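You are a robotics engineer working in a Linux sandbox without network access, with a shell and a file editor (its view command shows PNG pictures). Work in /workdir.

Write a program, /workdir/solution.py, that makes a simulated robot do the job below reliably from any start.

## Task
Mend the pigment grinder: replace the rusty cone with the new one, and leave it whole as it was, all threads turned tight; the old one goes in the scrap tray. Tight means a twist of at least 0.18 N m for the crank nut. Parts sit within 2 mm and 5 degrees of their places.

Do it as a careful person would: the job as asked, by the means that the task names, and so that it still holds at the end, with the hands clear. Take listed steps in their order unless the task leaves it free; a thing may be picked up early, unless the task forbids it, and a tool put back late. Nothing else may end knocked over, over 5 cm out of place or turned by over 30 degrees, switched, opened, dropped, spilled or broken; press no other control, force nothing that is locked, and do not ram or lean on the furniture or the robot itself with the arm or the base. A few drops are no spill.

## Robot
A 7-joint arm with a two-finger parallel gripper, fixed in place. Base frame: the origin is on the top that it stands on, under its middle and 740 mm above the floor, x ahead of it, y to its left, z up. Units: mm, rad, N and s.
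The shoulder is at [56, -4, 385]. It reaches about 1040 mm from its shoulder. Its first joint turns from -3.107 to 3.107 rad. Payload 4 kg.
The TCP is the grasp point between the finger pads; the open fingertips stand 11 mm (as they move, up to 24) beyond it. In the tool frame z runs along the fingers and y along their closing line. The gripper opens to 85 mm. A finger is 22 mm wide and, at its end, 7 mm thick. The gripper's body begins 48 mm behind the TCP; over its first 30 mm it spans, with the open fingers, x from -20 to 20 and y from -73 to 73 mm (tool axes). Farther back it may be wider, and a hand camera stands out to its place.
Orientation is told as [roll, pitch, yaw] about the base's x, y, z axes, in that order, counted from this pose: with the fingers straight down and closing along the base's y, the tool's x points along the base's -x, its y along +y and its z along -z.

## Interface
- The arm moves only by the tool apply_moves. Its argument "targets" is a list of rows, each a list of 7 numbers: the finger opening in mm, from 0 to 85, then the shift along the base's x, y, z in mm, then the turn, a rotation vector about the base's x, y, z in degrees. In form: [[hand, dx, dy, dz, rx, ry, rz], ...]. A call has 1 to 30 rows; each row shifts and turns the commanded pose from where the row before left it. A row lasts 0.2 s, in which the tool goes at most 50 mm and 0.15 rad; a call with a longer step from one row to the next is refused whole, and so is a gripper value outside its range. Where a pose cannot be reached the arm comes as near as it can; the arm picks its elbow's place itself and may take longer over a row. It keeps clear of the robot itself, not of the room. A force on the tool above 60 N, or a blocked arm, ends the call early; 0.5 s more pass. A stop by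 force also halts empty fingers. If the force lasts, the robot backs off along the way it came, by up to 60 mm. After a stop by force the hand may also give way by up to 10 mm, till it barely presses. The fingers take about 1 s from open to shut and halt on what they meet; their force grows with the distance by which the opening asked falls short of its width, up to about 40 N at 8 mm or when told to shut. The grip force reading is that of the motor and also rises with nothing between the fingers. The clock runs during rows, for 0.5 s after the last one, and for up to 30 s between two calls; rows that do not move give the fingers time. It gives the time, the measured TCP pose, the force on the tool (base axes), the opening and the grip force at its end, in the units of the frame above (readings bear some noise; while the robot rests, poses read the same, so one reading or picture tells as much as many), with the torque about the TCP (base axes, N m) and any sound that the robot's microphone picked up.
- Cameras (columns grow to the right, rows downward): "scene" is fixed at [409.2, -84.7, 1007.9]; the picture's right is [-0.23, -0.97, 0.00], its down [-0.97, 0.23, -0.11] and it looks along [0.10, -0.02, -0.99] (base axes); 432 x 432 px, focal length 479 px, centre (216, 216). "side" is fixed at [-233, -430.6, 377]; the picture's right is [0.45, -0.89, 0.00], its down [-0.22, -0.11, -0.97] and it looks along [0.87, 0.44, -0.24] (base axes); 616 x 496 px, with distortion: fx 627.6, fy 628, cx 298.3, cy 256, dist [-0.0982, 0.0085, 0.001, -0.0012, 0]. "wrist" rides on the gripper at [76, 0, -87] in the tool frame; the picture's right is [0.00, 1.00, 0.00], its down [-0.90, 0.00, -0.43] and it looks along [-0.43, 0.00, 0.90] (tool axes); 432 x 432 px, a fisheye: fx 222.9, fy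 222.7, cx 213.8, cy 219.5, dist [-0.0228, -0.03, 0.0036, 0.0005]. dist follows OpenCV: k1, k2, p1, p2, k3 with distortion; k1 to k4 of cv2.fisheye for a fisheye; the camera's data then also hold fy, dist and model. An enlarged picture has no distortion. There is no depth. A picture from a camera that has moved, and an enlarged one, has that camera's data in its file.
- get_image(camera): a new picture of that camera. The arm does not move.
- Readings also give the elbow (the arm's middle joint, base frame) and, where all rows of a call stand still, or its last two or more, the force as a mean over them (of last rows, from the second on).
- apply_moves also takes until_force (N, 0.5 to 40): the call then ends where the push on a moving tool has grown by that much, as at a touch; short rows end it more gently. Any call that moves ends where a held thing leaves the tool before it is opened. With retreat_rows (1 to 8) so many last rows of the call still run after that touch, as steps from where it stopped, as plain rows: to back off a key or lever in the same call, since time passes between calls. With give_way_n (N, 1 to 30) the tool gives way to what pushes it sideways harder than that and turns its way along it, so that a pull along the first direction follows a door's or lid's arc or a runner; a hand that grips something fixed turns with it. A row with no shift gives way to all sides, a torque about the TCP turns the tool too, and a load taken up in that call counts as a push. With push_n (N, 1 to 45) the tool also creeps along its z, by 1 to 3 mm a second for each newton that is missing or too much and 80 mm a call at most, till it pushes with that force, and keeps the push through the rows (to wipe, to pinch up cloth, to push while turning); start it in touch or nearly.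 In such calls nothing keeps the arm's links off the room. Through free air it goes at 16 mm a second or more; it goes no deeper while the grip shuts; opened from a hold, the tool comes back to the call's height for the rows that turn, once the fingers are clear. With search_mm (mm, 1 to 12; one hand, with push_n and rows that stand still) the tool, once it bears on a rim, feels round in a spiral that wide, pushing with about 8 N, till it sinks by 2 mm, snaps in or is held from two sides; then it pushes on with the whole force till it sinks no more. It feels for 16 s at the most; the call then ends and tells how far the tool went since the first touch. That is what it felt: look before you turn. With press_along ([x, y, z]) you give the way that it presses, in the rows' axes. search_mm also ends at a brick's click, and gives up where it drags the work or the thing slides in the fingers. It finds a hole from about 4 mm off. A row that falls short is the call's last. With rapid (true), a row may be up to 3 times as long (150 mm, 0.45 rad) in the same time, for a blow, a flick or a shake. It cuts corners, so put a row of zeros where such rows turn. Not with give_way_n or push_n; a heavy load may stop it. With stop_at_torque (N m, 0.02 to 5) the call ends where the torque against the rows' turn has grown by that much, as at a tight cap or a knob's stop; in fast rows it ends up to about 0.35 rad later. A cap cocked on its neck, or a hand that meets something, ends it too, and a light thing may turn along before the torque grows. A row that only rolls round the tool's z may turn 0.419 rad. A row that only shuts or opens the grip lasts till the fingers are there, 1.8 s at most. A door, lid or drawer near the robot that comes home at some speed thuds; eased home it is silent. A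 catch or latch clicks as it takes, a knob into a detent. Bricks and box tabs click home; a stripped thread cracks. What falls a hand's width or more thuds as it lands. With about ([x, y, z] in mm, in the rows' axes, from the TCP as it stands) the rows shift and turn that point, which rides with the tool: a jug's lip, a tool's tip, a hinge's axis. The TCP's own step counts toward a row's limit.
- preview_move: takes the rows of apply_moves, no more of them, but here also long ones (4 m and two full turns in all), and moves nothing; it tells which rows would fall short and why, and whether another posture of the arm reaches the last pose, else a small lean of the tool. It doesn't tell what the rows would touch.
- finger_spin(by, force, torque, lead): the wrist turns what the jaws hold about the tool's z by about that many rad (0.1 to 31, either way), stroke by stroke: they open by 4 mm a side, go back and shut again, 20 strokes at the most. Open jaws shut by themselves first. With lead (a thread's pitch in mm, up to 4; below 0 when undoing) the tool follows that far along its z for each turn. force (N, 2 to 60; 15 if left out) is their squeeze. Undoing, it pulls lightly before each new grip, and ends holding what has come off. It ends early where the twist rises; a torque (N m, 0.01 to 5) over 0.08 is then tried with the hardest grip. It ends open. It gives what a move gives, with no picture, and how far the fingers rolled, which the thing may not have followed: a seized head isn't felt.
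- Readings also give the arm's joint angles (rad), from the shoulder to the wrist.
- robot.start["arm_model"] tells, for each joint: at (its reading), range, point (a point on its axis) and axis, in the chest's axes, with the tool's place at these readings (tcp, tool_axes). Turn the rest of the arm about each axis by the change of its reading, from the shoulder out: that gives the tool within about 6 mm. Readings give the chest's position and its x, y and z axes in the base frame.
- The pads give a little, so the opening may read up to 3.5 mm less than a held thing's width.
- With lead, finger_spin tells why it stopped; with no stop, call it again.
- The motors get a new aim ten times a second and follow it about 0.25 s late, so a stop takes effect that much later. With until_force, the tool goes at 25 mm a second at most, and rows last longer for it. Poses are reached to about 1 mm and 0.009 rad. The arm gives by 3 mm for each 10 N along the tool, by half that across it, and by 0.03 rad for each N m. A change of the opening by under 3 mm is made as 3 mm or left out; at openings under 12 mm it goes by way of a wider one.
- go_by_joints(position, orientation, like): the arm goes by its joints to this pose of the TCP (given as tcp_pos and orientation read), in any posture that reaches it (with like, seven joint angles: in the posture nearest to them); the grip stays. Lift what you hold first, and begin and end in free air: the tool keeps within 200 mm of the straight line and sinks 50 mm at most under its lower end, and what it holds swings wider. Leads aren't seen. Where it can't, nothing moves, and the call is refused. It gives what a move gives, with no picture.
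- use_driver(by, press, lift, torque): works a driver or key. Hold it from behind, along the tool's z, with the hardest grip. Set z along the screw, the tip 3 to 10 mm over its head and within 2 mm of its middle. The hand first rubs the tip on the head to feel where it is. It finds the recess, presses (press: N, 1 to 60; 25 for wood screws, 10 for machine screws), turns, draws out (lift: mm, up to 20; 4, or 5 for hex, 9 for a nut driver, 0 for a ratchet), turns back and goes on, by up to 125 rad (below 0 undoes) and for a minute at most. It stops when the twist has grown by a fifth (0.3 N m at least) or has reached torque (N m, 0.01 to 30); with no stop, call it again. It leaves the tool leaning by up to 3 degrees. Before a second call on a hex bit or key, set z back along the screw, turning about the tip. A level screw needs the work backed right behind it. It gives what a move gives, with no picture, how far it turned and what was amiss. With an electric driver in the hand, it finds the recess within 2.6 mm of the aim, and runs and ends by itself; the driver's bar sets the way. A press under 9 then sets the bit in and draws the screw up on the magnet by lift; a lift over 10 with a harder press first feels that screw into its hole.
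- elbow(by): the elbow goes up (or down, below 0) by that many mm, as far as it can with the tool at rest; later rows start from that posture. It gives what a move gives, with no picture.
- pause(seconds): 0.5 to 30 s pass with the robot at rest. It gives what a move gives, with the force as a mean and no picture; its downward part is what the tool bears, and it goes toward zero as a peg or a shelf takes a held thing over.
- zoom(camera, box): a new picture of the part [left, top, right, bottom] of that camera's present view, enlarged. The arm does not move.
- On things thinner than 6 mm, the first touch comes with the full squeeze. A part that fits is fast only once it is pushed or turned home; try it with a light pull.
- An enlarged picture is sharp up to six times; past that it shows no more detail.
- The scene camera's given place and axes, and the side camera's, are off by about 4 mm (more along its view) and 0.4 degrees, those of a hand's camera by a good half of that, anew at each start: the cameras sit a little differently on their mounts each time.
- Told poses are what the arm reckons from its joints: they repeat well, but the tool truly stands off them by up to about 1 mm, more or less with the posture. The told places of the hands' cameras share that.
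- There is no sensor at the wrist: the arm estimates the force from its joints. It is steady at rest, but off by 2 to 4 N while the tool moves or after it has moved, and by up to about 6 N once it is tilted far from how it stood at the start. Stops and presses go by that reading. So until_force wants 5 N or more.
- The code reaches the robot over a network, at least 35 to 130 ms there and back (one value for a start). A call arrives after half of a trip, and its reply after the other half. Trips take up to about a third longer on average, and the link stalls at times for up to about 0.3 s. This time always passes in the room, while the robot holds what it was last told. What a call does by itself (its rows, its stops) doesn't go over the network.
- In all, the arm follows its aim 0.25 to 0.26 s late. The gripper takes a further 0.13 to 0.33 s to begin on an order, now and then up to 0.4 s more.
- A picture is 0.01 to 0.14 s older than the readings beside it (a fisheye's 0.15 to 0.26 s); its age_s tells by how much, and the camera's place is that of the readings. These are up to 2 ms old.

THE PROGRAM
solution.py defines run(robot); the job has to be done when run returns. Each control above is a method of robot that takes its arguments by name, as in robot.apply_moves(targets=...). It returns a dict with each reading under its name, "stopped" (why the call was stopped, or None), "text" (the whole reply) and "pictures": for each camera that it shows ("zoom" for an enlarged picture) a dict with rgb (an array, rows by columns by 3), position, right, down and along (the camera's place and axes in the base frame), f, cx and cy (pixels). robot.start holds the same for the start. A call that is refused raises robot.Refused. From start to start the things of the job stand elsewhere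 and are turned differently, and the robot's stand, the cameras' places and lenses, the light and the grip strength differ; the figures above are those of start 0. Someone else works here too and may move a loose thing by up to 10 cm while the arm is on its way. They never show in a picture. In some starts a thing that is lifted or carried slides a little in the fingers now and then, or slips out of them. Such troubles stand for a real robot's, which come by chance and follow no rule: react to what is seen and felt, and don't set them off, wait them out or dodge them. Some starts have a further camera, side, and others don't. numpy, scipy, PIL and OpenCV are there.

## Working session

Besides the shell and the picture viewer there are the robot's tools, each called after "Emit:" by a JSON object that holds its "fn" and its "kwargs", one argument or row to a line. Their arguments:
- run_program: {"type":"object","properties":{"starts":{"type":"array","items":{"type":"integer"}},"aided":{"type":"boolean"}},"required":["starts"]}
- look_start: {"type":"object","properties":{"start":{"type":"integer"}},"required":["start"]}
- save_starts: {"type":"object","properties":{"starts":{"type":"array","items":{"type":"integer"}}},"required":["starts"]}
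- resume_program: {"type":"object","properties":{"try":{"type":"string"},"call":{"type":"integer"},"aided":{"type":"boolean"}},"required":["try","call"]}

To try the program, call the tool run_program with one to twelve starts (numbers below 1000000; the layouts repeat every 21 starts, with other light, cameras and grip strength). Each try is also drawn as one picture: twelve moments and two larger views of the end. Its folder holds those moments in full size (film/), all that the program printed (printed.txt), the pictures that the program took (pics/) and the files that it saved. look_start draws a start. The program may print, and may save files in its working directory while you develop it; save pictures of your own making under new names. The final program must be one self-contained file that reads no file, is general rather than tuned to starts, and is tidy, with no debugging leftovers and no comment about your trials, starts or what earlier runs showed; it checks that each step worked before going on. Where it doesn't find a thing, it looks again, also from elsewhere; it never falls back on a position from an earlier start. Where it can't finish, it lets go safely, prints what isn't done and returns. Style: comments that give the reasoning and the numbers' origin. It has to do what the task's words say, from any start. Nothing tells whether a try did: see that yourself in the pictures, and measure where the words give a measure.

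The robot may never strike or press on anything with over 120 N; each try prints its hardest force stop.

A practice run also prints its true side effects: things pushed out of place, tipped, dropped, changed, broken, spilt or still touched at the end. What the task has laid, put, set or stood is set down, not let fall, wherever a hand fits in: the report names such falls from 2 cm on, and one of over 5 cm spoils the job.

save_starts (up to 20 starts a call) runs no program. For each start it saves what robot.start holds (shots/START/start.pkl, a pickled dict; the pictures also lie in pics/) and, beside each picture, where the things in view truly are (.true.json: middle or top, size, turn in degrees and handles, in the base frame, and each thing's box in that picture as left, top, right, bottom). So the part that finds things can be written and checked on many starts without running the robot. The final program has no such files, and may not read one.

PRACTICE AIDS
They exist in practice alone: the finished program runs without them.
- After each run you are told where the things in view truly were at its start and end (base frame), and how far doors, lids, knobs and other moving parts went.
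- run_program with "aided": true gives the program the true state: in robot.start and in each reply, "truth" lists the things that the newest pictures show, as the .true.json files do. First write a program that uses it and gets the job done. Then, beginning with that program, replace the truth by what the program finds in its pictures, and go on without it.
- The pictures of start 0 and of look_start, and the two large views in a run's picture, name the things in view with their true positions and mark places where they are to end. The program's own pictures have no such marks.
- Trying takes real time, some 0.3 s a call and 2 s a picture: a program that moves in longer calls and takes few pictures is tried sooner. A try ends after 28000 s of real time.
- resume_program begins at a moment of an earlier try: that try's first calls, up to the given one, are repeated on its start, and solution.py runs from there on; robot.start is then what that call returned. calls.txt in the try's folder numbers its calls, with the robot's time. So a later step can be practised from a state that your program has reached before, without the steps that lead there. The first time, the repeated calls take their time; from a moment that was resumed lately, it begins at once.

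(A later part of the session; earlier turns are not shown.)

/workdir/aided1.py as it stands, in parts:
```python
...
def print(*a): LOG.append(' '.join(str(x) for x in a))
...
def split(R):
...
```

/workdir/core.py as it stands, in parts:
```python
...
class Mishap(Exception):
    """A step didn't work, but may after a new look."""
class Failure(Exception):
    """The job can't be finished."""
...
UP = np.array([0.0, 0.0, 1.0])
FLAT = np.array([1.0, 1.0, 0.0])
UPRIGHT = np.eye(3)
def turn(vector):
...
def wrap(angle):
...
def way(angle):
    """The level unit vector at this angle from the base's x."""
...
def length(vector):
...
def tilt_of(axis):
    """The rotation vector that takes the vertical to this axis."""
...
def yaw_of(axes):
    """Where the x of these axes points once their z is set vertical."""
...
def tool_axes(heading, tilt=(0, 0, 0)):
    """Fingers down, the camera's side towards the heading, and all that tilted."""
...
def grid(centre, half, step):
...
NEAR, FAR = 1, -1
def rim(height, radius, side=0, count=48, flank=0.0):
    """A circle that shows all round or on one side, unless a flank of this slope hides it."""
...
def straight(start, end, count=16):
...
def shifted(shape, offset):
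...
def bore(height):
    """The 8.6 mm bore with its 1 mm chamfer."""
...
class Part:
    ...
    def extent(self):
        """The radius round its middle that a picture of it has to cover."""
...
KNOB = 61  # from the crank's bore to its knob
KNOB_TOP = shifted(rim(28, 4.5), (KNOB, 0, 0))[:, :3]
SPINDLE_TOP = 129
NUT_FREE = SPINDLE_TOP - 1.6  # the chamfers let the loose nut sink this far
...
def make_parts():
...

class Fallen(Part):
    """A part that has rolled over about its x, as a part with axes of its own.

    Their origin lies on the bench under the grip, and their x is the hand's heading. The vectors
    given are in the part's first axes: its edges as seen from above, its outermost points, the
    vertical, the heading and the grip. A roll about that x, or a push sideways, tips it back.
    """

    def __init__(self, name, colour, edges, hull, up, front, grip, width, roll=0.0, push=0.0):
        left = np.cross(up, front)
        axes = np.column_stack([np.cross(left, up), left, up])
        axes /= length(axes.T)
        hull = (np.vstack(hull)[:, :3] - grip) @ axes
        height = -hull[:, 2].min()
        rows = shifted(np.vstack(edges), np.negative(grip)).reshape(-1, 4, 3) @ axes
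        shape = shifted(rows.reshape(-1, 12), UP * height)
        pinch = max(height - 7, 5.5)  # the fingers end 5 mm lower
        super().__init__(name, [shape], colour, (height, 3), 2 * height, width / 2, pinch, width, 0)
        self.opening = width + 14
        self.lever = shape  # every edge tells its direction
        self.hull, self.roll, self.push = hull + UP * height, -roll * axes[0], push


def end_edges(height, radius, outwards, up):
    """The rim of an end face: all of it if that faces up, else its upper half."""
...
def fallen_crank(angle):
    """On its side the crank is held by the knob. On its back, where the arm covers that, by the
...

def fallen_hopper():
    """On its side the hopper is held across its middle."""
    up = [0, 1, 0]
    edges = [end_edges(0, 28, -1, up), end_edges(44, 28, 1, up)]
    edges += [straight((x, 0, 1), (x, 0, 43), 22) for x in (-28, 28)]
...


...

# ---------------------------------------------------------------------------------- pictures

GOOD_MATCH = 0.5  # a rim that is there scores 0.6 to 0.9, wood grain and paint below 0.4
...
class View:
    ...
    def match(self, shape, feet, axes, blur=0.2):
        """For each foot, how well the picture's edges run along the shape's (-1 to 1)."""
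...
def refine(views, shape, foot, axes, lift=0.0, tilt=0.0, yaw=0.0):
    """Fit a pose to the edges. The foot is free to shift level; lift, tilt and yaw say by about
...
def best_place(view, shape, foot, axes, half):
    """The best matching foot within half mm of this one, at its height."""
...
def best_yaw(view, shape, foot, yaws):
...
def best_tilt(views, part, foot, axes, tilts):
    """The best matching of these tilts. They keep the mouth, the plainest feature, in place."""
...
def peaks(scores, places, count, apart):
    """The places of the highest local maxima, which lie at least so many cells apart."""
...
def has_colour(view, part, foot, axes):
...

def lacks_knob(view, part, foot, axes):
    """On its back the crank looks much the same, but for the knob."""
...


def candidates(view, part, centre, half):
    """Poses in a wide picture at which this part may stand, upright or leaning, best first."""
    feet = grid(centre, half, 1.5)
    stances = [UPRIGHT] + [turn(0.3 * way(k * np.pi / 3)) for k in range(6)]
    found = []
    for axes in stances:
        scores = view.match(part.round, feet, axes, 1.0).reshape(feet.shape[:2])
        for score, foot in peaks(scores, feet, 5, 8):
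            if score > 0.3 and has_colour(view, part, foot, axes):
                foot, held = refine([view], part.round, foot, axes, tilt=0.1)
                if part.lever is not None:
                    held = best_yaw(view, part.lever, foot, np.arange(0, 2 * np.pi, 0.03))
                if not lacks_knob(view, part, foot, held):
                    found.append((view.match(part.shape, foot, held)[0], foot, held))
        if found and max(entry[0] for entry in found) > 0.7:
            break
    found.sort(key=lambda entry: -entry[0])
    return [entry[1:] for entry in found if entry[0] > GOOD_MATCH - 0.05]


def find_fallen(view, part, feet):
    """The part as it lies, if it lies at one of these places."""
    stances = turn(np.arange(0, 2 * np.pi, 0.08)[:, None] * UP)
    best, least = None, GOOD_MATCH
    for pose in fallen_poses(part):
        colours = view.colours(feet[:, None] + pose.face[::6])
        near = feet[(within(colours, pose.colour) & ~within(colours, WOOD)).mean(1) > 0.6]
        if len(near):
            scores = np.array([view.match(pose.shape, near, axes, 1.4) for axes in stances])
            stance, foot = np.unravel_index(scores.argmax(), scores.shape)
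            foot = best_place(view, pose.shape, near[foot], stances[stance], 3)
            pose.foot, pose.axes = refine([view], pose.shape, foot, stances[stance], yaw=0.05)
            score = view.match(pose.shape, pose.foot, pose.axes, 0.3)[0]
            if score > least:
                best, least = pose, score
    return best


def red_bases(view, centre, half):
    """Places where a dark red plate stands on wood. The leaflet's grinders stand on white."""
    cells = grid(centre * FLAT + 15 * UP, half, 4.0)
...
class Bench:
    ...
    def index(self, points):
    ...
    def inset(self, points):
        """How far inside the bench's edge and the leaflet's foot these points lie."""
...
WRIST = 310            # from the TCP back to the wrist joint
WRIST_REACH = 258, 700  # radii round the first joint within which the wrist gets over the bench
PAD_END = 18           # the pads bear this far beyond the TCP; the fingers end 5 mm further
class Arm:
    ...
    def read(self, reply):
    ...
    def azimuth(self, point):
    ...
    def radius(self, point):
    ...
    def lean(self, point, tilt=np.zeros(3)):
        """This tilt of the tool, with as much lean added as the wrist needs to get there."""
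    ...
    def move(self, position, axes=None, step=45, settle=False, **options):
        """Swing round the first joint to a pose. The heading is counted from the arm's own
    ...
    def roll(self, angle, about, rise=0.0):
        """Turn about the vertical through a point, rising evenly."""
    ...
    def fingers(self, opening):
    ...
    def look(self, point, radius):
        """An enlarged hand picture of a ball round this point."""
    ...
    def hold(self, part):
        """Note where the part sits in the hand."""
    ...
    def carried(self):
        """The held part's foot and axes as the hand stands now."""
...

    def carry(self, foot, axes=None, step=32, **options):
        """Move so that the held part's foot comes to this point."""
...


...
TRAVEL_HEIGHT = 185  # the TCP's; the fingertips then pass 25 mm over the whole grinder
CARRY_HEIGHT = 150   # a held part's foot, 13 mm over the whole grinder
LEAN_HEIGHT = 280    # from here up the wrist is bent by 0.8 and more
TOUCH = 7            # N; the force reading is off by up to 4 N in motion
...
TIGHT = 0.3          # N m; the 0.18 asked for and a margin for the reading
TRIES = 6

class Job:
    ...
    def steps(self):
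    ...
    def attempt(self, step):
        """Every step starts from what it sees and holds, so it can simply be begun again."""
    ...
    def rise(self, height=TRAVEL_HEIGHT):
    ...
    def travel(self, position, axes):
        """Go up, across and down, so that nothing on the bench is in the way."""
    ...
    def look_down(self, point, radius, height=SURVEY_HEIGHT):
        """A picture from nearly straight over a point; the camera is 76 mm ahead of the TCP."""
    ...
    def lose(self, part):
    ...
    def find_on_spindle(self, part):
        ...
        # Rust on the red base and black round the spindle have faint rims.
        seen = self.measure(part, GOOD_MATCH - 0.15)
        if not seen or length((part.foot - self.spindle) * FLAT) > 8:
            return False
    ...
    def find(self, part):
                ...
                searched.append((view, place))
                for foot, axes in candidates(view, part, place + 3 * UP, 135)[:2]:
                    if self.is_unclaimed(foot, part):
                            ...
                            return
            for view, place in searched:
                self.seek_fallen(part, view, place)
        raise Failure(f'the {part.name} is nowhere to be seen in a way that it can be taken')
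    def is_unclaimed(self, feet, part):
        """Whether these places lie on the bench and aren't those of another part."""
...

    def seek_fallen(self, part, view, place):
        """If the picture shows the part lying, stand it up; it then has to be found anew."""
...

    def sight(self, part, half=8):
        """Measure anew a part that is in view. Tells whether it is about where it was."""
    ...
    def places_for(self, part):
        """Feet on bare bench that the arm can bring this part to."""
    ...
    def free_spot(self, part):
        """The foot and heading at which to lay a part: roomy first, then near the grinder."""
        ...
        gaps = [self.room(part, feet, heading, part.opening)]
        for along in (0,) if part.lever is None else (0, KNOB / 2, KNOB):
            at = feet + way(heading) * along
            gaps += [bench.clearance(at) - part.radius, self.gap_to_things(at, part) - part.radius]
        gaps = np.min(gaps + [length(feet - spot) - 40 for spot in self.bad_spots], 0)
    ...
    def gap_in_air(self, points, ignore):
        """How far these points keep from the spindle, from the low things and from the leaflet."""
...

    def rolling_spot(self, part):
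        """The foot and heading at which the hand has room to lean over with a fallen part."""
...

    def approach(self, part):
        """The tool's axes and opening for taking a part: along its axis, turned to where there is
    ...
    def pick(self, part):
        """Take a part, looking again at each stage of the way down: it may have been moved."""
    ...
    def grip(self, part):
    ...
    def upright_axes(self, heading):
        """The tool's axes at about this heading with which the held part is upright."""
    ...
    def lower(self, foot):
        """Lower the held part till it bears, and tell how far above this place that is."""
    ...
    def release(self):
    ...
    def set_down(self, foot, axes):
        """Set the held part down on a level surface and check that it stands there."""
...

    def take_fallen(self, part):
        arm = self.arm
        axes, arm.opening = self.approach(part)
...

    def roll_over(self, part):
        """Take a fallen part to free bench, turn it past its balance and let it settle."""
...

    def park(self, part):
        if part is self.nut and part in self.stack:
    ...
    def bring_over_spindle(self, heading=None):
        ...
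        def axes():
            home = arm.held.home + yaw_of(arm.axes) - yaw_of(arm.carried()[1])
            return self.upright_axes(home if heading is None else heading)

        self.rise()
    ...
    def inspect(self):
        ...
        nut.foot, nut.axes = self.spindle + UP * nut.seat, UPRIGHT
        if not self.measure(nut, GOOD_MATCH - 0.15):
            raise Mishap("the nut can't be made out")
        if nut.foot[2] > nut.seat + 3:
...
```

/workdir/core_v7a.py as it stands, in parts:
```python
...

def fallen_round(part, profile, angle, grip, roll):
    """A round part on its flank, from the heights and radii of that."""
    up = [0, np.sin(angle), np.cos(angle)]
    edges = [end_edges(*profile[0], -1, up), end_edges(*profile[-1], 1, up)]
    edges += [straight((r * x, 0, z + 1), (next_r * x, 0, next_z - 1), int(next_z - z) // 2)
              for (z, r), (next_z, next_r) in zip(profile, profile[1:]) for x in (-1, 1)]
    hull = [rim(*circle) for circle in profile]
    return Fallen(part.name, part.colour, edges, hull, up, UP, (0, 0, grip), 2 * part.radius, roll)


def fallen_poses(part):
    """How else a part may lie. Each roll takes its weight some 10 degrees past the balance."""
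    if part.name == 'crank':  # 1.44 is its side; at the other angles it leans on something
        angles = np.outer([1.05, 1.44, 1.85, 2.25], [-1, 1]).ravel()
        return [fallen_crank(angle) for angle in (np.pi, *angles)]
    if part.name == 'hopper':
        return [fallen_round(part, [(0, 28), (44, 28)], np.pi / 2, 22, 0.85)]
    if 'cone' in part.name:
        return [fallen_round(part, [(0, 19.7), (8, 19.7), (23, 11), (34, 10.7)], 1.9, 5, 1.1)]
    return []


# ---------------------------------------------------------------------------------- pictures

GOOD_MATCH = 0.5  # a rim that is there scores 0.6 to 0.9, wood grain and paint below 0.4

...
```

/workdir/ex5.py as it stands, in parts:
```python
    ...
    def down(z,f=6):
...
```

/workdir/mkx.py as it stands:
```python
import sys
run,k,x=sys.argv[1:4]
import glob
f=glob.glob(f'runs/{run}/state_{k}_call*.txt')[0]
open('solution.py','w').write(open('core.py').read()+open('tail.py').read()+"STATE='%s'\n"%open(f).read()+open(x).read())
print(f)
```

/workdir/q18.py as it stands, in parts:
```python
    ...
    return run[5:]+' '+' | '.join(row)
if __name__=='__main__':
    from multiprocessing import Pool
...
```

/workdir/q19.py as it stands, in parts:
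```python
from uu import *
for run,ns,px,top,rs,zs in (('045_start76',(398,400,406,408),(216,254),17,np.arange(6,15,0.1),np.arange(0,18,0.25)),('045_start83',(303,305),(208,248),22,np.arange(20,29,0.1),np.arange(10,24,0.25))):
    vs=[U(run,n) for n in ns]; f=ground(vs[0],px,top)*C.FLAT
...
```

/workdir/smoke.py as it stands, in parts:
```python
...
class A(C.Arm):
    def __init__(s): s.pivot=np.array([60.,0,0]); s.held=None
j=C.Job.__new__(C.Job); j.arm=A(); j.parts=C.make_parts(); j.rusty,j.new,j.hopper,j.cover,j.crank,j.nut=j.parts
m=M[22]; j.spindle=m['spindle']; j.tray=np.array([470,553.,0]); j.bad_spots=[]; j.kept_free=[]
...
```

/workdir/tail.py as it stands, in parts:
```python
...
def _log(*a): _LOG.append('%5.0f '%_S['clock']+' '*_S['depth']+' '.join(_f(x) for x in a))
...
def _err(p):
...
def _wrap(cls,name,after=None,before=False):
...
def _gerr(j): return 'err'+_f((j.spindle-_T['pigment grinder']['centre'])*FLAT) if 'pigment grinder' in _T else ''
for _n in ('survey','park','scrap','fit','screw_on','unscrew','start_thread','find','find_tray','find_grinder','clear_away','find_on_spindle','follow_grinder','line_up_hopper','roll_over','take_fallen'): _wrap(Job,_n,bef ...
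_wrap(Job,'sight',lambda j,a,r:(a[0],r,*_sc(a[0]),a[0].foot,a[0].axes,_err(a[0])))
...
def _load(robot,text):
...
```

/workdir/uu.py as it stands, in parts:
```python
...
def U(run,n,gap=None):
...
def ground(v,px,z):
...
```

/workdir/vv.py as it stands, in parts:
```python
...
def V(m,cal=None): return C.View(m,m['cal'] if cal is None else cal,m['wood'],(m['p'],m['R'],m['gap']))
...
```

View /workdir/sheet.png

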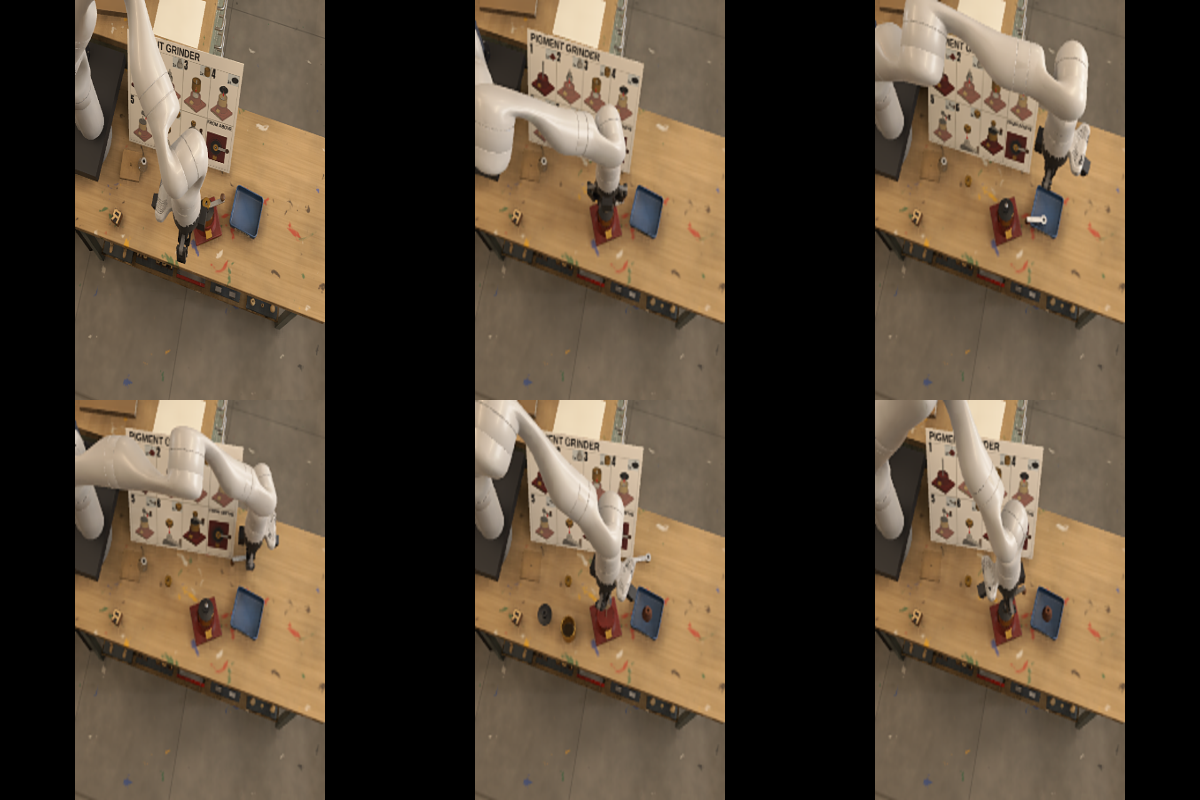

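```bash
cd /workdir && cp core.py core_v7.py && python - <<'EOF'
s=open('core.py').read()
def rep(a,b):
    global s
    assert s.count(a)==1,(s.count(a),a)
    s=s.replace(a,b)
def between(a,b,new):
    global s
    assert s.count(a)==1,(s.count(a),a)
    i=s.index(a); j=s.index(b,i); s=s[:i]+new+s[j:]

rep("""KNOB_TOP = shifted(rim(28, 4.5), (KNOB, 0, 0))[:, :3]
""","")
rep('''class Fallen(Part):
''','''# A part that slips may land in another pose. Such a pose is a part with axes of its own, with a
# hull (its outermost points) and a roll: the turn about its x or y that takes its weight some
# 10 degrees past the balance, so that it settles upright, or in a pose nearer to that.

class Overturned(Part):
    """A part that lies upside down."""

    def __init__(self, part, shape, face, pinch, roll=0.0, lever=None):
        top, width = shape[0][0, 2], 2 * part.radius
        super().__init__(part.name, shape, part.colour, (top, face), top, part.radius, pinch, width,
                         0, lever)
        self.hull = np.vstack([part.round, rim(0, face)])[:, :3] * [1, 1, -1] + UP * top
        self.roll, self.push, self.lost = np.array([0, -roll, 0]), 0.0, False


def overturned_poses(part):
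    """Upside down, unless it is a cone, whose tip is too small to stay on."""
    if part.name == 'nut':
        return [Overturned(part, [rim(17, 9), bore(17), rim(13, 9, NEAR), rim(11, 14)], 7, 6, 1.95)]
    if part.name == 'cover':
        shape = [rim(22, 22.3), bore(22), rim(21, 23.3), rim(16, 28, count=96)]
        return [Overturned(part, shape, 15, 7.5, 1.8)]
    if part.name == 'hopper':  # this end has no inner chamfer
        shape = [rim(44, 27), rim(44, 24), rim(43, 28), rim(1, 24, FAR), rim(1, 28, NEAR)]
        return [Overturned(part, shape, 25.5, 15, np.pi / 2)]
    if part.name == 'crank':
        lever = np.vstack([straight((13, y, 14), (66, y, 14), 22) for y in (-5.5, 5.5)]
                          + [straight((67, -4, 14), (67, 4, 14), 12)])
        return [Overturned(part, [rim(14, 11), bore(14)], 8, 7, lever=lever)]
    return []


class Fallen(Part):
''')
between('''    """A part that has rolled over about its x, as''','''    def __init__(self, name, colour, edges''','''    """A part that has rolled over about its x and lies on the bench.

    Its new origin lies under the grip, and its new x is the hand's heading. The vectors given are
    in the part's first axes: its edges as seen from above, its hull, the vertical, the heading and
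    the grip.
    """

''')
between("def fallen_hopper():","# ---------------------------------------------------------------------------------- pictures",'''def fallen_round(part, profile, angle, grip, roll):
    """A round part on its flank, from the heights and radii of that. It is held across."""
    up = [0, np.sin(angle), np.cos(angle)]
    edges = [end_edges(*profile[0], -1, up), end_edges(*profile[-1], 1, up)]
    edges += [straight((r * x, 0, z + 1), (next_r * x, 0, next_z - 1), int(next_z - z) // 2)
              for (z, r), (next_z, next_r) in zip(profile, profile[1:]) for x in (-1, 1)]
    hull = [rim(*circle) for circle in profile]
    return Fallen(part.name, part.colour, edges, hull, up, UP, (0, 0, grip), 2 * part.radius, roll)


def fallen_poses(part):
    if part.name == 'crank':  # 1.44 is its side; at the other angles it leans on something
        angles = np.outer([1.05, 1.44, 1.85, 2.25], [-1, 1]).ravel()
        return [fallen_crank(angle) for angle in (np.pi, *angles)]
    if part.name == 'hopper':
        return [fallen_round(part, [(0, 28), (44, 28)], np.pi / 2, 22, 0.85)]
    if part.name == 'nut':  # on its band, or on the edges of its band and its boss
        profile = [(0, 9), (4, 9), (6, 14), (17, 14)]
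        return [fallen_round(part, profile, angle, 11, angle - 0.3) for angle in (np.pi / 2, 0.87)]
    if 'cone' in part.name:
        return [fallen_round(part, [(0, 19.7), (8, 19.7), (23, 11), (34, 10.7)], 1.9, 5, 1.3)]
    return []  # the cover is too thin to stay on its edge


''')
between("def lacks_knob(","def candidates(","")
between("def candidates(","def find_fallen(",'''def candidates(view, part, centre, half):
    """Scores and poses in a wide picture at which this part may stand, upright or leaning."""
    feet = grid(centre, half, 1.5)
    stances = [UPRIGHT] + [turn(0.3 * way(k * np.pi / 3)) for k in range(6)]
    found = []
    for axes in stances:
        scores = view.match(part.round, feet, axes, 1.0).reshape(feet.shape[:2])
        for score, foot in peaks(scores, feet, 5, 8):
            if score > 0.3 and has_colour(view, part, foot, axes):
                foot, held = refine([view], part.round, foot, axes, tilt=0.1)
                if part.lever is not None:
                    held = best_yaw(view, part.lever, foot, np.arange(0, 2 * np.pi, 0.03))
                found.append((view.match(part.shape, foot, held)[0], foot, held))
        if found and max(entry[0] for entry in found) > 0.7:
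            break
    return [entry for entry in found if entry[0] > GOOD_MATCH - 0.05]


def measure(views, part):
    """Fit height and tilt to two close pictures, for a part may stand on the board, or its edge.
    Tells how well the worse of them matches."""
    sight = (views[0].origin - part.foot) / (views[0].origin - part.foot)[2]
    foot = best_place(views[0], part.shape, part.foot, part.axes, 10)
    feet = foot + np.arange(-12, 12, 0.5)[:, None] * sight  # all alike in the first picture
    foot = feet[views[1].match(part.shape, feet, part.axes, 0.6).argmax()]
    yaw = 0.05 * (part.lever is not None)
    foot, axes = refine(views, part.shape, foot, part.axes, 4, 0.15, yaw)
    foot, axes = foot + (axes[:, 2] - UP) * part.mouth, turn(UP * yaw_of(axes))
    upright = refine(views, part.shape, foot, axes, 4, 0, yaw)
    leaning = best_tilt(views, part, foot, axes, grid(np.zeros(3), 0.5, 0.04).reshape(-1, 3))
    for _ in range(2):
        leaning = refine(views, part.shape, *leaning, 4, 0.15, yaw)
    scores = [np.mean([view.match(part.shape, *pose) for view in views])
              for pose in (upright, leaning)]
    leans = scores[1] > scores[0] + 0.04  # more freedom always gains a little
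    part.foot, part.axes = leaning if leans else upright
    if part.foot[2] < -4 or not any(has_colour(view, part, part.foot, part.axes) for view in views):
        return 0.0
    feet = grid(part.foot, 0.9, 0.3)  # each picture shares the arm's error of up to 1 mm
    return min(view.match(part.shape, feet, part.axes).max() for view in views)


''')
rep("""        seen = self.measure(part, GOOD_MATCH - 0.15)
""","""        seen = measure(self.close_views(part), part) > GOOD_MATCH - 0.15
""")
rep("""        if not self.measure(nut, GOOD_MATCH - 0.15):
""","""        if measure(self.close_views(nut), nut) < GOOD_MATCH - 0.15:
""")
between("""                for foot, axes in candidates(view, part, place + 3 * UP, 135)[:2]:""","""            for view, place in searched:
""","""                if self.seek_standing(part, view, place):
                    return
""")
between("    def seek_fallen(self","    def sight(self, part",'''    def seek_standing(self, part, view, place):
        """Whether the picture shows the part upright. Upside down it looks much the same, so both
        poses are fitted to the same close pictures."""
        poses = [part] + overturned_poses(part)
        found = [entry for pose in poses for entry in candidates(view, pose, place + 3 * UP, 135)
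                 if self.is_unclaimed(entry[1], part)]
        while found:
            _, foot, axes = max(found, key=lambda entry: entry[0])
            found = [entry for entry in found if length(entry[1] - foot) > 20]
            for pose in poses:
                pose.foot, pose.axes = foot, axes
            views = self.close_views(part)
            scores = [measure(views, pose) for pose in poses]
            if scores[0] == max(scores) > GOOD_MATCH:
                part.lost = False
                return True
            if max(scores) > GOOD_MATCH:
                self.stand_up(part, poses[1])
        return False

    def seek_fallen(self, part, view, place):
        feet = grid(place, 135, 2.5).reshape(-1, 3)
        fallen = find_fallen(view, part, feet[self.is_unclaimed(feet, part)])
        if fallen:  # the leaflet shows the parts too, so the closer look stays above its height
            view = self.look_down(fallen.middle(), 70)
            fallen = find_fallen(view, part, grid(fallen.foot, 12, 1.0).reshape(-1, 3))
        if fallen:
            self.stand_up(part, fallen)

    def close_views(self, part):
        """Two pictures from either side, with the hand kept back from the leaflet."""
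        arm, views = self.arm, []
        places = grid(part.foot, 70, 10).reshape(-1, 3)
        merit = np.minimum(self.bench.inset(places), 110) - 0.5 * length(places - part.foot)
        middle = places[merit.argmax()]
        axes = tool_axes(arm.azimuth(middle), arm.lean(middle))
        for side in (-35, 35):
            place = middle - axes[:, 2] * 130 + axes[:, 1] * side
            if length((place - self.spindle) * FLAT) < 170:
                place[2] = max(place[2], TRAVEL_HEIGHT)
            if views:
                arm.move(place, settle=True)
            else:
                self.travel(place, axes)
            views.append(arm.look(part.middle(), part.extent() + 8))
        return views

''')
rep("""        for along in (0,) if part.lever is None else (0, KNOB / 2, KNOB):
            at = feet + way(heading) * along
""","""        for along in (0,) if part.lever is None else (0, KNOB / 2, KNOB):
            at = feet + way(heading + arm.twist()) * along
""")
rep('''    def carry(self, foot''','''    def twist(self):
        """The held part's direction, counted from the hand's heading."""
        return yaw_of(self.carried()[1]) - yaw_of(self.axes)

    def carry(self, foot''')
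rep("""        if part.lever is not None:
            heading += wrap(2 * (yaw_of(self.arm.axes) - yaw_of(self.arm.carried()[1]))) / 2
""","")
rep("""            home = arm.held.home + yaw_of(arm.axes) - yaw_of(arm.carried()[1])
            return self.upright_axes(home if heading is None else heading)
""","""            return self.upright_axes(arm.held.home - arm.twist() if heading is None else heading)
""")
between("    def rolling_spot(self","    def approach(self",'''    def leaning_spot(self, part, stance):
        """The foot at which the hand has room to lean like this, and its axes turned to suit."""
        arm, feet = self.arm, self.places_for(part)
        # Balls (x, y, z from the pads' ends, radius) for the fingers, knuckles, camera and body.
        reach = part.opening / 2 + part.push + 4
        hand = np.array([(0, reach, 0, 12), (0, -reach, 0, 12), (0, 50, -70, 24), (0, -50, -70, 24),
                         (76, 0, -105, 35), *((0, 0, -z, 46) for z in (120, 190, 260))])
        stances, room = turn(np.arange(0, 2 * np.pi, 0.2)[:, None] * UP) @ stance, []
        for axes in stances:
            balls = feet + (hand[:, :3] @ axes.T + UP * part.pinch)[:, None]
            hull = (part.hull[::12] - UP * part.pinch) @ (axes @ arm.grasp[1]).T * FLAT
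            wrist = feet - axes[:, 2] * (WRIST + PAD_END)
            swing = abs(wrap(yaw_of(axes) - arm.azimuth(feet)))  # the lean adds to the last joint's
            room.append(np.min([*self.gap_in_air(balls, part) - hand[:, 3:],
                                *self.gap_in_air(feet + hull[:, None], part) - 5,
                                100 * (1.8 - swing),
                                self.bench.inset(wrist) - 70,  # with the forearm's end
                                arm.radius(wrist) - WRIST_REACH[0],
                                WRIST_REACH[1] - arm.radius(wrist)], 0))
        if np.max(room) < -15:  # the discs round the things on the bench are that generous
            raise Failure(f'there is no room on the bench to stand the {part.name} up')
        merit = np.minimum(room, 25) - 0.02 * length(feet - self.spindle)
        stance, foot = np.unravel_index(merit.argmax(), merit.shape)
        return feet[foot], stances[stance]

''')
rep('''    def take_fallen(self, part):
''','''    # ----- standing a part up

    def stand_up(self, part, pose):
        """Bring a part from this pose to a better one, in which it has to be found anew."""
        try:
            if isinstance(pose, Fallen):
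                self.take_fallen(pose)
            else:
                self.pick(pose)
            if pose.roll.any() or pose.push:
                if length(pose.roll) > LEAN:
                    self.grip_leaning(pose)
                self.roll_over(pose)
            else:  # the crank may have been propped up; on free bench it can be pushed over
                self.lay_on_back(pose)
        finally:
            part.foot = pose.foot
        if not pose.roll.any() and not pose.push:
            self.seek_fallen(part, self.look_down(pose.middle(), 150), pose.foot)
        raise Mishap(f'the {part.name} had fallen over')

    def lay_on_back(self, crank):
        """Hub and knob both bear when its arm rises by 0.24."""
        foot, heading = self.free_spot(crank)
        slope = turn(-0.24 * way(heading + self.arm.twist() + np.pi / 2))
        self.set_down(foot + 2 * UP, slope @ self.upright_axes(heading))

    def take_fallen(self, part):
''')
between("    def roll_over(self","    def park(self",'''    def lean_over(self, foot, axes):
        """The hand leans and rights itself high up. Low down the wrist is nearly straight, so the
        arm would swing its elbow out instead. It goes gently: a round knob is a poor hold."""
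        arm, level = self.arm, tool_axes(yaw_of(axes))
        self.rise()
        arm.move(foot + UP * arm.aim[2], level, step=20)
        for height, stance in (LEAN_HEIGHT, level), (LEAN_HEIGHT, axes), (75, axes):
            arm.move(foot + UP * height - stance[:, 2] * PAD_END, stance, step=20)

    def straighten(self):
        self.rise(LEAN_HEIGHT)
        self.arm.move(self.arm.aim, tool_axes(yaw_of(self.arm.aim_axes)))

    def grip_leaning(self, part):
        """A roll longer than the hand can lean starts from a lean the other way, camera up."""
        arm = self.arm
        foot, axes = self.leaning_spot(part, tool_axes(0, [0, LEAN - length(part.roll), 0]))
        heading = yaw_of(axes)  # the part's x has to point against it
        turned = 0 if part.lever is None else np.pi - arm.twist()
        arm.carry(foot + UP * CARRY_HEIGHT, self.upright_axes(heading + turned))
        arm.carry(foot + 40 * UP)
        arm.carry(foot + 6 * UP, step=5, until_force=TOUCH)
        self.lower(foot)
        self.release()
        part.foot, part.axes = foot, turn(UP * (heading + np.pi))
        self.lean_over(foot, axes)
        # The lower half of the pads bears, which keeps the fingers' corners off the bench.
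        place = foot + UP * (part.pinch + 7) - axes @ [-3, 0, PAD_END - 4]
        arm.move(place, step=4, settle=True, until_force=12)
        self.grip(part)
        arm.hold(part)
        self.straighten()

    def roll_over(self, part):
        """Take a part to free bench, turn it past its balance and let it settle."""
        arm = self.arm
        part.foot, leaning = self.leaning_spot(part, turn(part.roll) @ arm.grasp[1].T)
        self.lean_over(part.foot, leaning)
        at, axes = arm.carried()
        lowest = at[2] + (part.hull @ axes[2]).min()
        arm.move(arm.aim - UP * (lowest - 1), step=4, until_force=TOUCH)
        arm.held = None
        arm.fingers(part.opening)
        arm.move(arm.aim + arm.aim_axes[:, 1] * part.push, step=4, until_force=12)
        arm.move(arm.aim - arm.aim_axes[:, 2] * 50)
        self.straighten()

    # ----- taking apart and putting together

''')
rep("""LEAN_HEIGHT = 280 ""","""LEAN = 0.86          # the most that the hand can lean with its camera towards the bench
LEAN_HEIGHT = 280 """)
rep("TRIES = 6","TRIES = 8")
open('core.py','w').write(s)

t=open('tail.py').read()
t=t.replace("'roll_over','take_fallen')","'roll_over','take_fallen','grip_leaning','lay_on_back','stand_up')")
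import re
t=re.sub(r"_wrap\(Job,'measure'.*\n","""_ms=measure
def measure(views,part):
    r=_ms(views,part); _log('measure',type(part).__name__[:4],part,views[0],r,part.foot,part.axes,_err(part)); return r
""",t)
t=re.sub(r"_wrap\(Job,'rolling_spot'.*\n","_wrap(Job,'leaning_spot',lambda j,a,r:(r,np.degrees(wrap(yaw_of(r[1])-j.arm.azimuth(r[0])))))\n_wrap(Job,'straighten',lambda j,a,r:('q',_S['q']))\n_wrap(Job,'lean_over',lambda j,a,r:('q',_S['q']))\n",t)
open('tail.py','w').write(t)
EOF
awk 'length>100{print FILENAME": "FNR}' core.py
cat > q20.py <<'EOF'
from uu import *
import sys,time
def both(vs,name,foot,axes):
    p={q.name:q for q in C.make_parts()}[name]; out=[]
    for q in [p]+C.overturned_poses(p):
        q.foot,q.axes=foot,axes; s=C.measure(vs,q); out.append('%.2f z%.1f t%.2f'%(s,q.foot[2],C.length(C.tilt_of(q.axes[:,2]))))
    return ' | '.join(out)
if __name__=='__main__':
  for run,wide,ns,name in (('045_start76',395,(398,400),'nut'),('045_start76',416,(419,421),'nut'),('045_start83',300,(303,305),'cover'),('045_start80',164,(167,169),'crank')):
    w=U(run,wide); p={q.name:q for q in C.make_parts()}[name]; c=ground(w,(216,216),3)
    fs=[(round(e[0],2),k,e[1],e[2]) for k,q in enumerate([p]+C.overturned_poses(p)) for e in C.candidates(w,q,c,135)]
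    fs.sort(key=lambda e:-e[0]); print(name,[(float(e[0]),e[1],e[2][:2].round().tolist()) for e in fs[:5]])
    print('   ',both([U(run,n) for n in ns],name,*fs[0][2:]))
  for f in sorted(glob.glob('runs/0[2-4]*/log.txt')):
    L=[l.split() for l in open(f) if ' measure ' in l and ' True ' in l and 'cone' not in l and 'ttilt' in l]
    L=[l for l in L if float(l[8].strip(']'))<30]
    if not L: continue
    M=views(f.split('/')[1])
    for l in L[:3]:
        n=int(l[4][1:]); m=M[n]
        if l[2] not in m['parts'] or M[n-1]['tag']!=m['tag']: continue
        print(f.split('/')[1],l[2],l[l.index('ttilt')+1],both([V(M[n-1]),V(m)],l[2],*m['parts'][l[2]]))
EOF
timeout 550 python q20.py
```

```text
nut [(0.83, 0, [308.0, 593.0]), (0.78, 1, [308.0, 591.0])]
    0.54 z-4.0 t0.00 | 0.78 z-0.5 t0.00
nut [(0.82, 0, [307.0, 591.0]), (0.75, 1, [307.0, 590.0])]
    0.00 z-4.5 t0.00 | 0.80 z0.2 t0.00
cover [(0.71, 1, [493.0, -28.0]), (0.51, 0, [491.0, -28.0]), (0.51, 0, [502.0, 81.0]), (0.5, 0, [490.0, -28.0]), (0.5, 0, [491.0, -29.0])]
    0.41 z7.1 t0.00 | 0.78 z0.1 t0.00
crank [(0.85, 1, [680.0, -73.0]), (0.82, 0, [680.0, -73.0])]
    0.67 z8.3 t0.32 | 0.87 z5.4 t0.22
021_start28 hopper 0 0.83 z0.4 t0.00 | 0.74 z0.3 t0.01
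022_start51 hopper 0 0.83 z0.5 t0.00 | 0.67 z2.0 t0.00
022_start57 crank 0 0.81 z1.7 t0.00 | 0.66 z-1.1 t0.22
022_start57 nut 0 0.74 z1.2 t0.00 | 0.36 z1.5 t0.22
030_start43 crank 0 0.85 z1.7 t0.00 | 0.67 z1.6 t0.00
032_start46 crank 0 0.74 z-0.0 t0.00 | 0.55 z0.1 t0.00
032_start46 crank 0 0.77 z0.7 t0.00 | 0.59 z0.6 t0.00
035_start0 crank 166 0.61 z3.3 t0.29 | 0.83 z3.1 t0.25
036_start13 crank 166 0.53 z3.1 t0.48 | 0.80 z2.6 t0.23
037_start0 crank 0 0.80 z-0.2 t0.00 | 0.68 z-0.2 t0.00
040_start69 hopper 180 0.64 z0.3 t0.02 | 0.88 z0.0 t0.00
041_start1 hopper 0 0.84 z0.5 t0.00 | 0.77 z0.8 t0.00
041_start1 hopper 0 0.83 z-0.1 t0.00 | 0.79 z-1.6 t0.00
041_start12 hopper 0 0.81 z-0.2 t0.00 | 0.74 z0.7 t0.00
041_start12 hopper 0 0.80 z-1.1 t0.00 | 0.73 z-2.6 t0.00
041_start2 hopper 0 0.80 z-0.9 t0.00 | 0.76 z-2.2 t0.00
041_start7 hopper 0 0.80 z0.4 t0.00 | 0.78 z-0.1 t0.00
041_start7 hopper 0 0.80 z0.6 t0.00 | 0.76 z-0.0 t0.00
041_start9 hopper 0 0.88 z0.5 t0.00 | 0.73 z2.2 t0.00
043_start12 crank 0 0.75 z-0.1 t0.00 | 0.56 z0.4 t0.00
043_start4 crank 0 0.88 z0.5 t0.00 | 0.59 z0.3 t0.00
043_start4 hopper 0 0.79 z0.8 t0.00 | 0.71 z1.3 t0.00
043_start7 nut 0 0.77 z-0.2 t0.00 | 0.33 z0.6 t0.18
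044_start15 nut 0 0.77 z-0.3 t0.00 | 0.35 z0.2 t0.19
044_start15 crank 0 0.81 z1.1 t0.00 | 0.65 z1.1 t0.00
044_start3 crank 11 0.82 z13.7 t0.17 | 0.59 z13.0 t0.00
044_start3 hopper 0 0.84 z-1.6 t0.00 | 0.82 z-2.7 t0.00
046_start76 hopper 0 0.83 z0.3 t0.00 | 0.80 z0.2 t0.00
046_start76 hopper 0 0.83 z0.4 t0.00 | 0.81 z-0.1 t0.00
```

```bash
cd /workdir && python - <<'EOF'
s=open('core.py').read()
a=s.index("            if scores[0] == max(scores) > GOOD_MATCH:"); b=s.index("        return False\n\n    def seek_fallen")
s=s[:a]+'''            if max(scores) > max(GOOD_MATCH, scores[0] + 0.06):  # the right one leads by over 0.1
                self.stand_up(part, poses[1])
            if scores[0] > GOOD_MATCH:
                part.lost = False
                return True
'''+s[b:]
open('core.py','w').write(s)
t=open('smoke.py').read().replace("s.held=None","s.held=None\n    def twist(s): return 0.0")
open('smoke.py','w').write(t)
EOF
python smoke.py | tail -2
cat > x_rec.py <<'EOF'
def _run(robot):
    j=_load(robot,STATE); a=j.arm; a.held=None; a.opening=a.gap
    for n,(xy,yaw) in PLACES.items():
        q=getattr(j,n); q.foot=np.array([*xy,0.]); q.axes=turn(UP*np.radians(yaw))
        if n=='crank': q.foot-=29.3*q.axes[:,0]
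    p=getattr(j,PART); j.lose(p); p.foot=np.array([*AT,0.])
    try:
        for name,step in j.steps()[FROM:TO]: j.attempt(step); print('done',name)
    except Failure as e: print('FAIL',e)
    j.attempt(j.clear_away)
EOF
cat > mkr.sh <<'EOF'
#!/bin/bash
case $1 in
 nut) python mkx.py 046_start76 10 x_rec.py; echo "PART='nut'; AT=(278,631); PLACES={}; FROM=10; TO=11" >> solution.py;;
 cover) python mkx.py 046_start83 8 x_rec.py; echo "PART='cover'; AT=(491,-28); PLACES={'crank':((727,-184),-16),'nut':((542,-181),0)}; FROM=8; TO=9" >> solution.py;;
 crank) python mkx.py 046_start80 2 x_rec.py; echo "PART='crank'; AT=(640,-60); PLACES={}; FROM=2; TO=3" >> solution.py;;
esac
EOF
chmod +x mkr.sh; ./mkr.sh cover
```

```text
crank 90 46 [445. 384.   0.]
nut 57 37 [433. 414.   0.]
runs/046_start83/state_8_call269.txt
```

Emit:
{"fn": "resume_program", "kwargs": {
  "try": "045_start83",
  "call": 344,
  "aided": true
}}

```text
start 83: the program ran to its end; ended at 880 s after 83 calls; force stops 0; side effects: none; picture: runs/047_start83/film.png
truly, at the start (base frame, mm): pigment grinder middle [344.0, -92.0, 65.0], turned 64.0 degrees; new cone middle [197.0, -54.0, 25.0], turned -122.0 degrees; grinder hopper middle [344.0, -92.0, 68.0], turned 64.0 degrees; hopper cover middle [344.0, -92.0, 95.0], turned 64.0 degrees; grinder crank middle [357.0, -66.0, 121.0], turned 64.0 degrees; crank nut middle [344.0, -92.0, 128.0], turned 64.0 degrees; scrap top [619.0, -56.0, 4.0], turned -15.0 degrees; grinder leaflet middle [360.0, 132.0, 133.0], turned 0.0 degrees; scrap tray middle [619.0, -56.0, 13.0], turned -15.0 degrees; etching paper middle [210.0, 370.0, 110.0], its own corners [[305.0, 295.0, 110.0], [305.0, 445.0, 110.0], [115.0, 445.0, 110.0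], [115.0, 295.0, 110.0]], 100% lying open
truly, at the end (base frame, mm): pigment grinder middle [344.0, -92.0, 65.0], turned 64.0 degrees; new cone middle [344.0, -92.0, 63.0], turned -120.0 degrees; grinder hopper middle [345.0, -92.0, 68.0], turned 63.0 degrees; hopper cover middle [344.0, -92.0, 95.0], turned 5.0 degrees; grinder crank middle [721.0, -178.0, 15.0], turned -10.0 degrees; crank nut middle [542.0, -181.0, 9.0], turned 76.0 degrees; rusty cone middle [620.0, -57.0, 21.0], turned 76.0 degrees; scrap top [619.0, -56.0, 4.0], turned -15.0 degrees; grinder leaflet middle [363.0, 160.0, 133.0], turned 7.0 degrees; spares board middle [160.0, -30.0, 9.0], turned 0.0 degrees; letter r block middle [100.0, -182.0, 12.0], turned -14.0 degrees; scrap tray middle [619.0, -56.0, 13.0], turned -15.0 degrees
truly, parts that move: white flat box right side turns from 90 (shut) to 0 (open) degrees: 0 at the start, 0 to 0 on the way, 0 at the end
done fit the cover
mishaps: ['the cover had fallen over'] False
```

```bash
cd /workdir && cut -c1-220 runs/047_start83/log.txt | head -60; ./mkr.sh nut
```

```text
  718 > fit cover q None
  718  > find cover q None
  742   measure Part cover v1 0.40 [491.3 -28.2 7.3] R(0.0,0.0,y0.0) err[0.3 -0.2 7.3] ttilt 180 tyaw -147.0
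  742   measure Over cover v1 0.81 [491.6 -28.1 0.7] R(0.0,0.0,y0.0) err[0.6 -0.1 0.7] ttilt 180 tyaw -147.0
  742   > stand_up cover cover q None
  751    sight cover True v3 0.85 [491.3 -28.1 0.7] R(0.0,0.0,y0.0) err[0.3 -0.1 0.7] ttilt 180 tyaw -147.0
  753    .c12 8 until_f=12 (491.50 -28.40 52.20) F (-0.10 -1.90 0.00) tz 0.27 gap 79.50 
  753    sight cover True v4 0.82 [491.7 -27.9 0.7] R(0.0,0.0,y0.0) err[0.7 0.1 0.7] ttilt 180 tyaw -147.0
  756    .c14 8 until_f=12 (492.50 -28.40 27.00) F (0.60 -1.50 1.10) tz 0.17 gap 80.10 
  756    sight cover True v5 0.81 [491.7 -27.7 0.7] R(0.0,0.0,y0.0) err[0.7 0.3 0.7] ttilt 180 tyaw -147.0
  758    sight cover True v6 0.75 [492.2 -28.8 0.7] R(0.0,0.0,y0.0) err[0.2 0.2 0.7] ttilt 180 tyaw -147.0
  758    hold cover [-0.5 0.1 26.4] gap 55.20
  760    > grip_leaning cover q (-0.43 0.38 0.74 0.15)
  760     leaning_spot ([710.2 -211.6 0.0] R(-53.5,6.0,y-96.4)) -78.42
  769     .c21 7 until_f=7 (711.30 -212.30 33.30) F (-0.20 -1.60 0.90) tz 0.16 gap 55.20 
  771     .c22 6 until_f=7 (711.20 -212.60 27.50) F (1.30 -2.50 2.00) tz 0.21 gap 55.20 
  771     lower 1.11
  783     lean_over q (0.24 1.48 0.58 0.70 0.35 1.25 -1.95)
  787     .c30 18 until_f=12 (713.60 -204.80 32.30) F (-0.40 1.50 10.00) tz 0.13 gap 80.40 
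  789     !! MOVED grinder crank (727.00 -184.00 15.00) -16.00 -> (722.00 -178.00 15.00) -10.00 0
  789     hold cover [-16.8 2.0 24.5] gap 54.90
  793     straighten q (-0.27 1.07 0.14 0.52 -0.12 1.56 -1.34)
  793    > roll_over cover q (0.14 -0.12 1.56 -1.34)
  793     leaning_spot ([422.2 -49.6 0.0] R(-21.5,44.2,y25.8)) 33.61
  805     lean_over q (-0.02 1.22 -0.23 1.26 0.44 1.55 0.08)
  808     .c38 13 until_f=7 (434.80 -42.90 35.50) F (1.60 1.70 2.40) tz 0.05 gap 54.90 
  809     !! MOVED hopper cover (418.00 -52.00 30.00) -14.00 -> (439.00 -42.00 11.00) 11.00 0
  810     .c40 1 until_f=12 (434.80 -42.90 35.50) F (1.50 1.60 3.10) tz 0.05 gap 80.90 
  815     straighten q (-0.40 0.42 -0.46 1.81 0.23 0.96 0.30)
  815    !! Mishap the cover had fallen over
  815 > fit cover q (-0.46 0.23 0.96 0.30)
  815  > find cover q (-0.46 0.23 0.96 0.30)
  815   > find_on_spindle cover q (-0.46 0.23 0.96 0.30)
  822    measure Part cover v8 0.00 [353.7 -93.4 94.7] R(12.4,-15.9,y-0.2) err[-85.3 -51.4 94.7] ttilt 0 tyaw 11.0
  847   measure Part cover v11 0.86 [439.4 -41.9 0.2] R(0.0,0.0,y-0.0) err[0.4 0.1 0.2] ttilt 0 tyaw 11.0
  847   measure Over cover v11 0.31 [439.5 -41.9 0.6] R(0.0,0.0,y-0.0) err[0.5 0.1 0.6] ttilt 0 tyaw 11.0
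  854  sight_grinder True v13 0.72 0.61 [344.4 -90.4 0.0] err[0.4 1.6 -0.0]
  858  sight cover True v14 0.87 [439.4 -42.0 0.2] R(0.0,0.0,y-0.0) err[0.4 -0.0 0.2] ttilt 0 tyaw 11.0
  860  .c65 8 until_f=12 (439.80 -41.80 51.90) F (1.00 -0.60 0.80) tz 0.14 gap 45.60 
  860  sight cover True v15 0.87 [439.4 -41.9 0.2] R(0.0,0.0,y-0.0) err[0.4 0.1 0.2] ttilt 0 tyaw 11.0
  862  .c67 6 until_f=12 (439.70 -41.70 36.00) F (-0.10 0.50 1.40) tz 0.12 gap 45.60 
  862  sight cover True v16 0.88 [439.3 -41.8 0.2] R(0.0,0.0,y-0.0) err[0.3 0.2 0.2] ttilt 0 tyaw 11.0
  864  sight cover True v17 0.78 [439.3 -41.4 0.2] R(0.0,0.0,y-0.0) err[0.3 0.6 0.2] ttilt 0 tyaw 16.0
  864  hold cover [-0.4 -0.3 35.8] gap 20.70
  868  hold cover [-0.4 -0.5 35.8] gap 20.70
  868  sight_held cover v19 0.74 grasp [-0.4 -0.5 35.8] R(-0.5,0.3,y-11.5) err[0.7 -0.2 0.7] ttilt 1 tyaw 4.0
  872  .c77 7 until_f=7 (345.00 -90.90 157.70) F (-0.30 -0.30 0.40) tz 0.07 gap 20.70 
  874  .c78 7 until_f=12 (344.80 -91.10 126.70) F (-2.80 -3.80 2.20) tz 0.15 gap 20.70 
  876  .c79 6 until_f=7 (344.80 -91.10 120.10) F (-1.00 -1.10 2.40) tz 0.24 gap 20.70 
  876  lower 0.29
  879  sight cover True v20 0.75 [344.6 -91.4 84.0] R(0.0,0.0,y-11.4) err[0.6 0.6 0.0] ttilt 0 tyaw 5.0
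  879 > clear_away q None
  880 END cpu 49.80 tray [619.0 -56.1 0.0] crank angle 64.35 {'pigment grinder': ([344.0, -92.0, 65.0], 64.0, 0), 'grinder crank': ([721.0, -178.0, 15.0], -10.0, 0)}
runs/046_start76/state_10_call353.txt
```

Emit:
{"fn": "resume_program", "kwargs": {
  "try": "045_start76",
  "call": 496,
  "aided": true
}}

```text
start 76: the program ran to its end; ended at 1054 s after 146 calls; force stops 0; side effects: none; picture: runs/048_start76/film.png
truly, at the start (base frame, mm): pigment grinder middle [236.0, 493.0, 65.0], turned 113.0 degrees; new cone middle [162.0, 277.0, 22.0], turned -164.0 degrees; grinder hopper middle [236.0, 493.0, 68.0], turned 113.0 degrees; hopper cover middle [236.0, 493.0, 95.0], turned 113.0 degrees; grinder crank middle [224.0, 520.0, 121.0], turned 113.0 degrees; crank nut middle [236.0, 493.0, 128.0], turned 113.0 degrees; scrap top [154.0, 714.0, 4.0], turned 95.0 degrees; letter r block middle [282.0, 200.0, 12.0], turned 76.0 degrees
truly, at the end (base frame, mm): pigment grinder middle [236.0, 493.0, 65.0], turned 113.0 degrees; new cone middle [235.0, 493.0, 63.0], turned -162.0 degrees; grinder hopper middle [236.0, 494.0, 68.0], turned 112.0 degrees; hopper cover middle [236.0, 493.0, 95.0], turned 105.0 degrees; grinder crank middle [225.0, 520.0, 121.0], turned 112.0 degrees; crank nut middle [236.0, 493.0, 128.0], turned -155.0 degrees; rusty cone middle [155.0, 712.0, 21.0], turned 125.0 degrees; scrap top [154.0, 714.0, 4.0], turned 95.0 degrees; grinder leaflet middle [-52.0, 461.0, 133.0], turned 94.0 degrees; scrap tray middle [154.0, 714.0, 13.0], turned 95.0 degrees; letter r block middle [282.0, 200.0, 12.0], turned 76.0 degrees; spares board middle [150.0, 226.0, 9.0], turned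 98.0 degrees
done screw on the nut and tighten it
mishaps: ['the nut slipped out of the fingers', 'the nut had fallen over'] False
```

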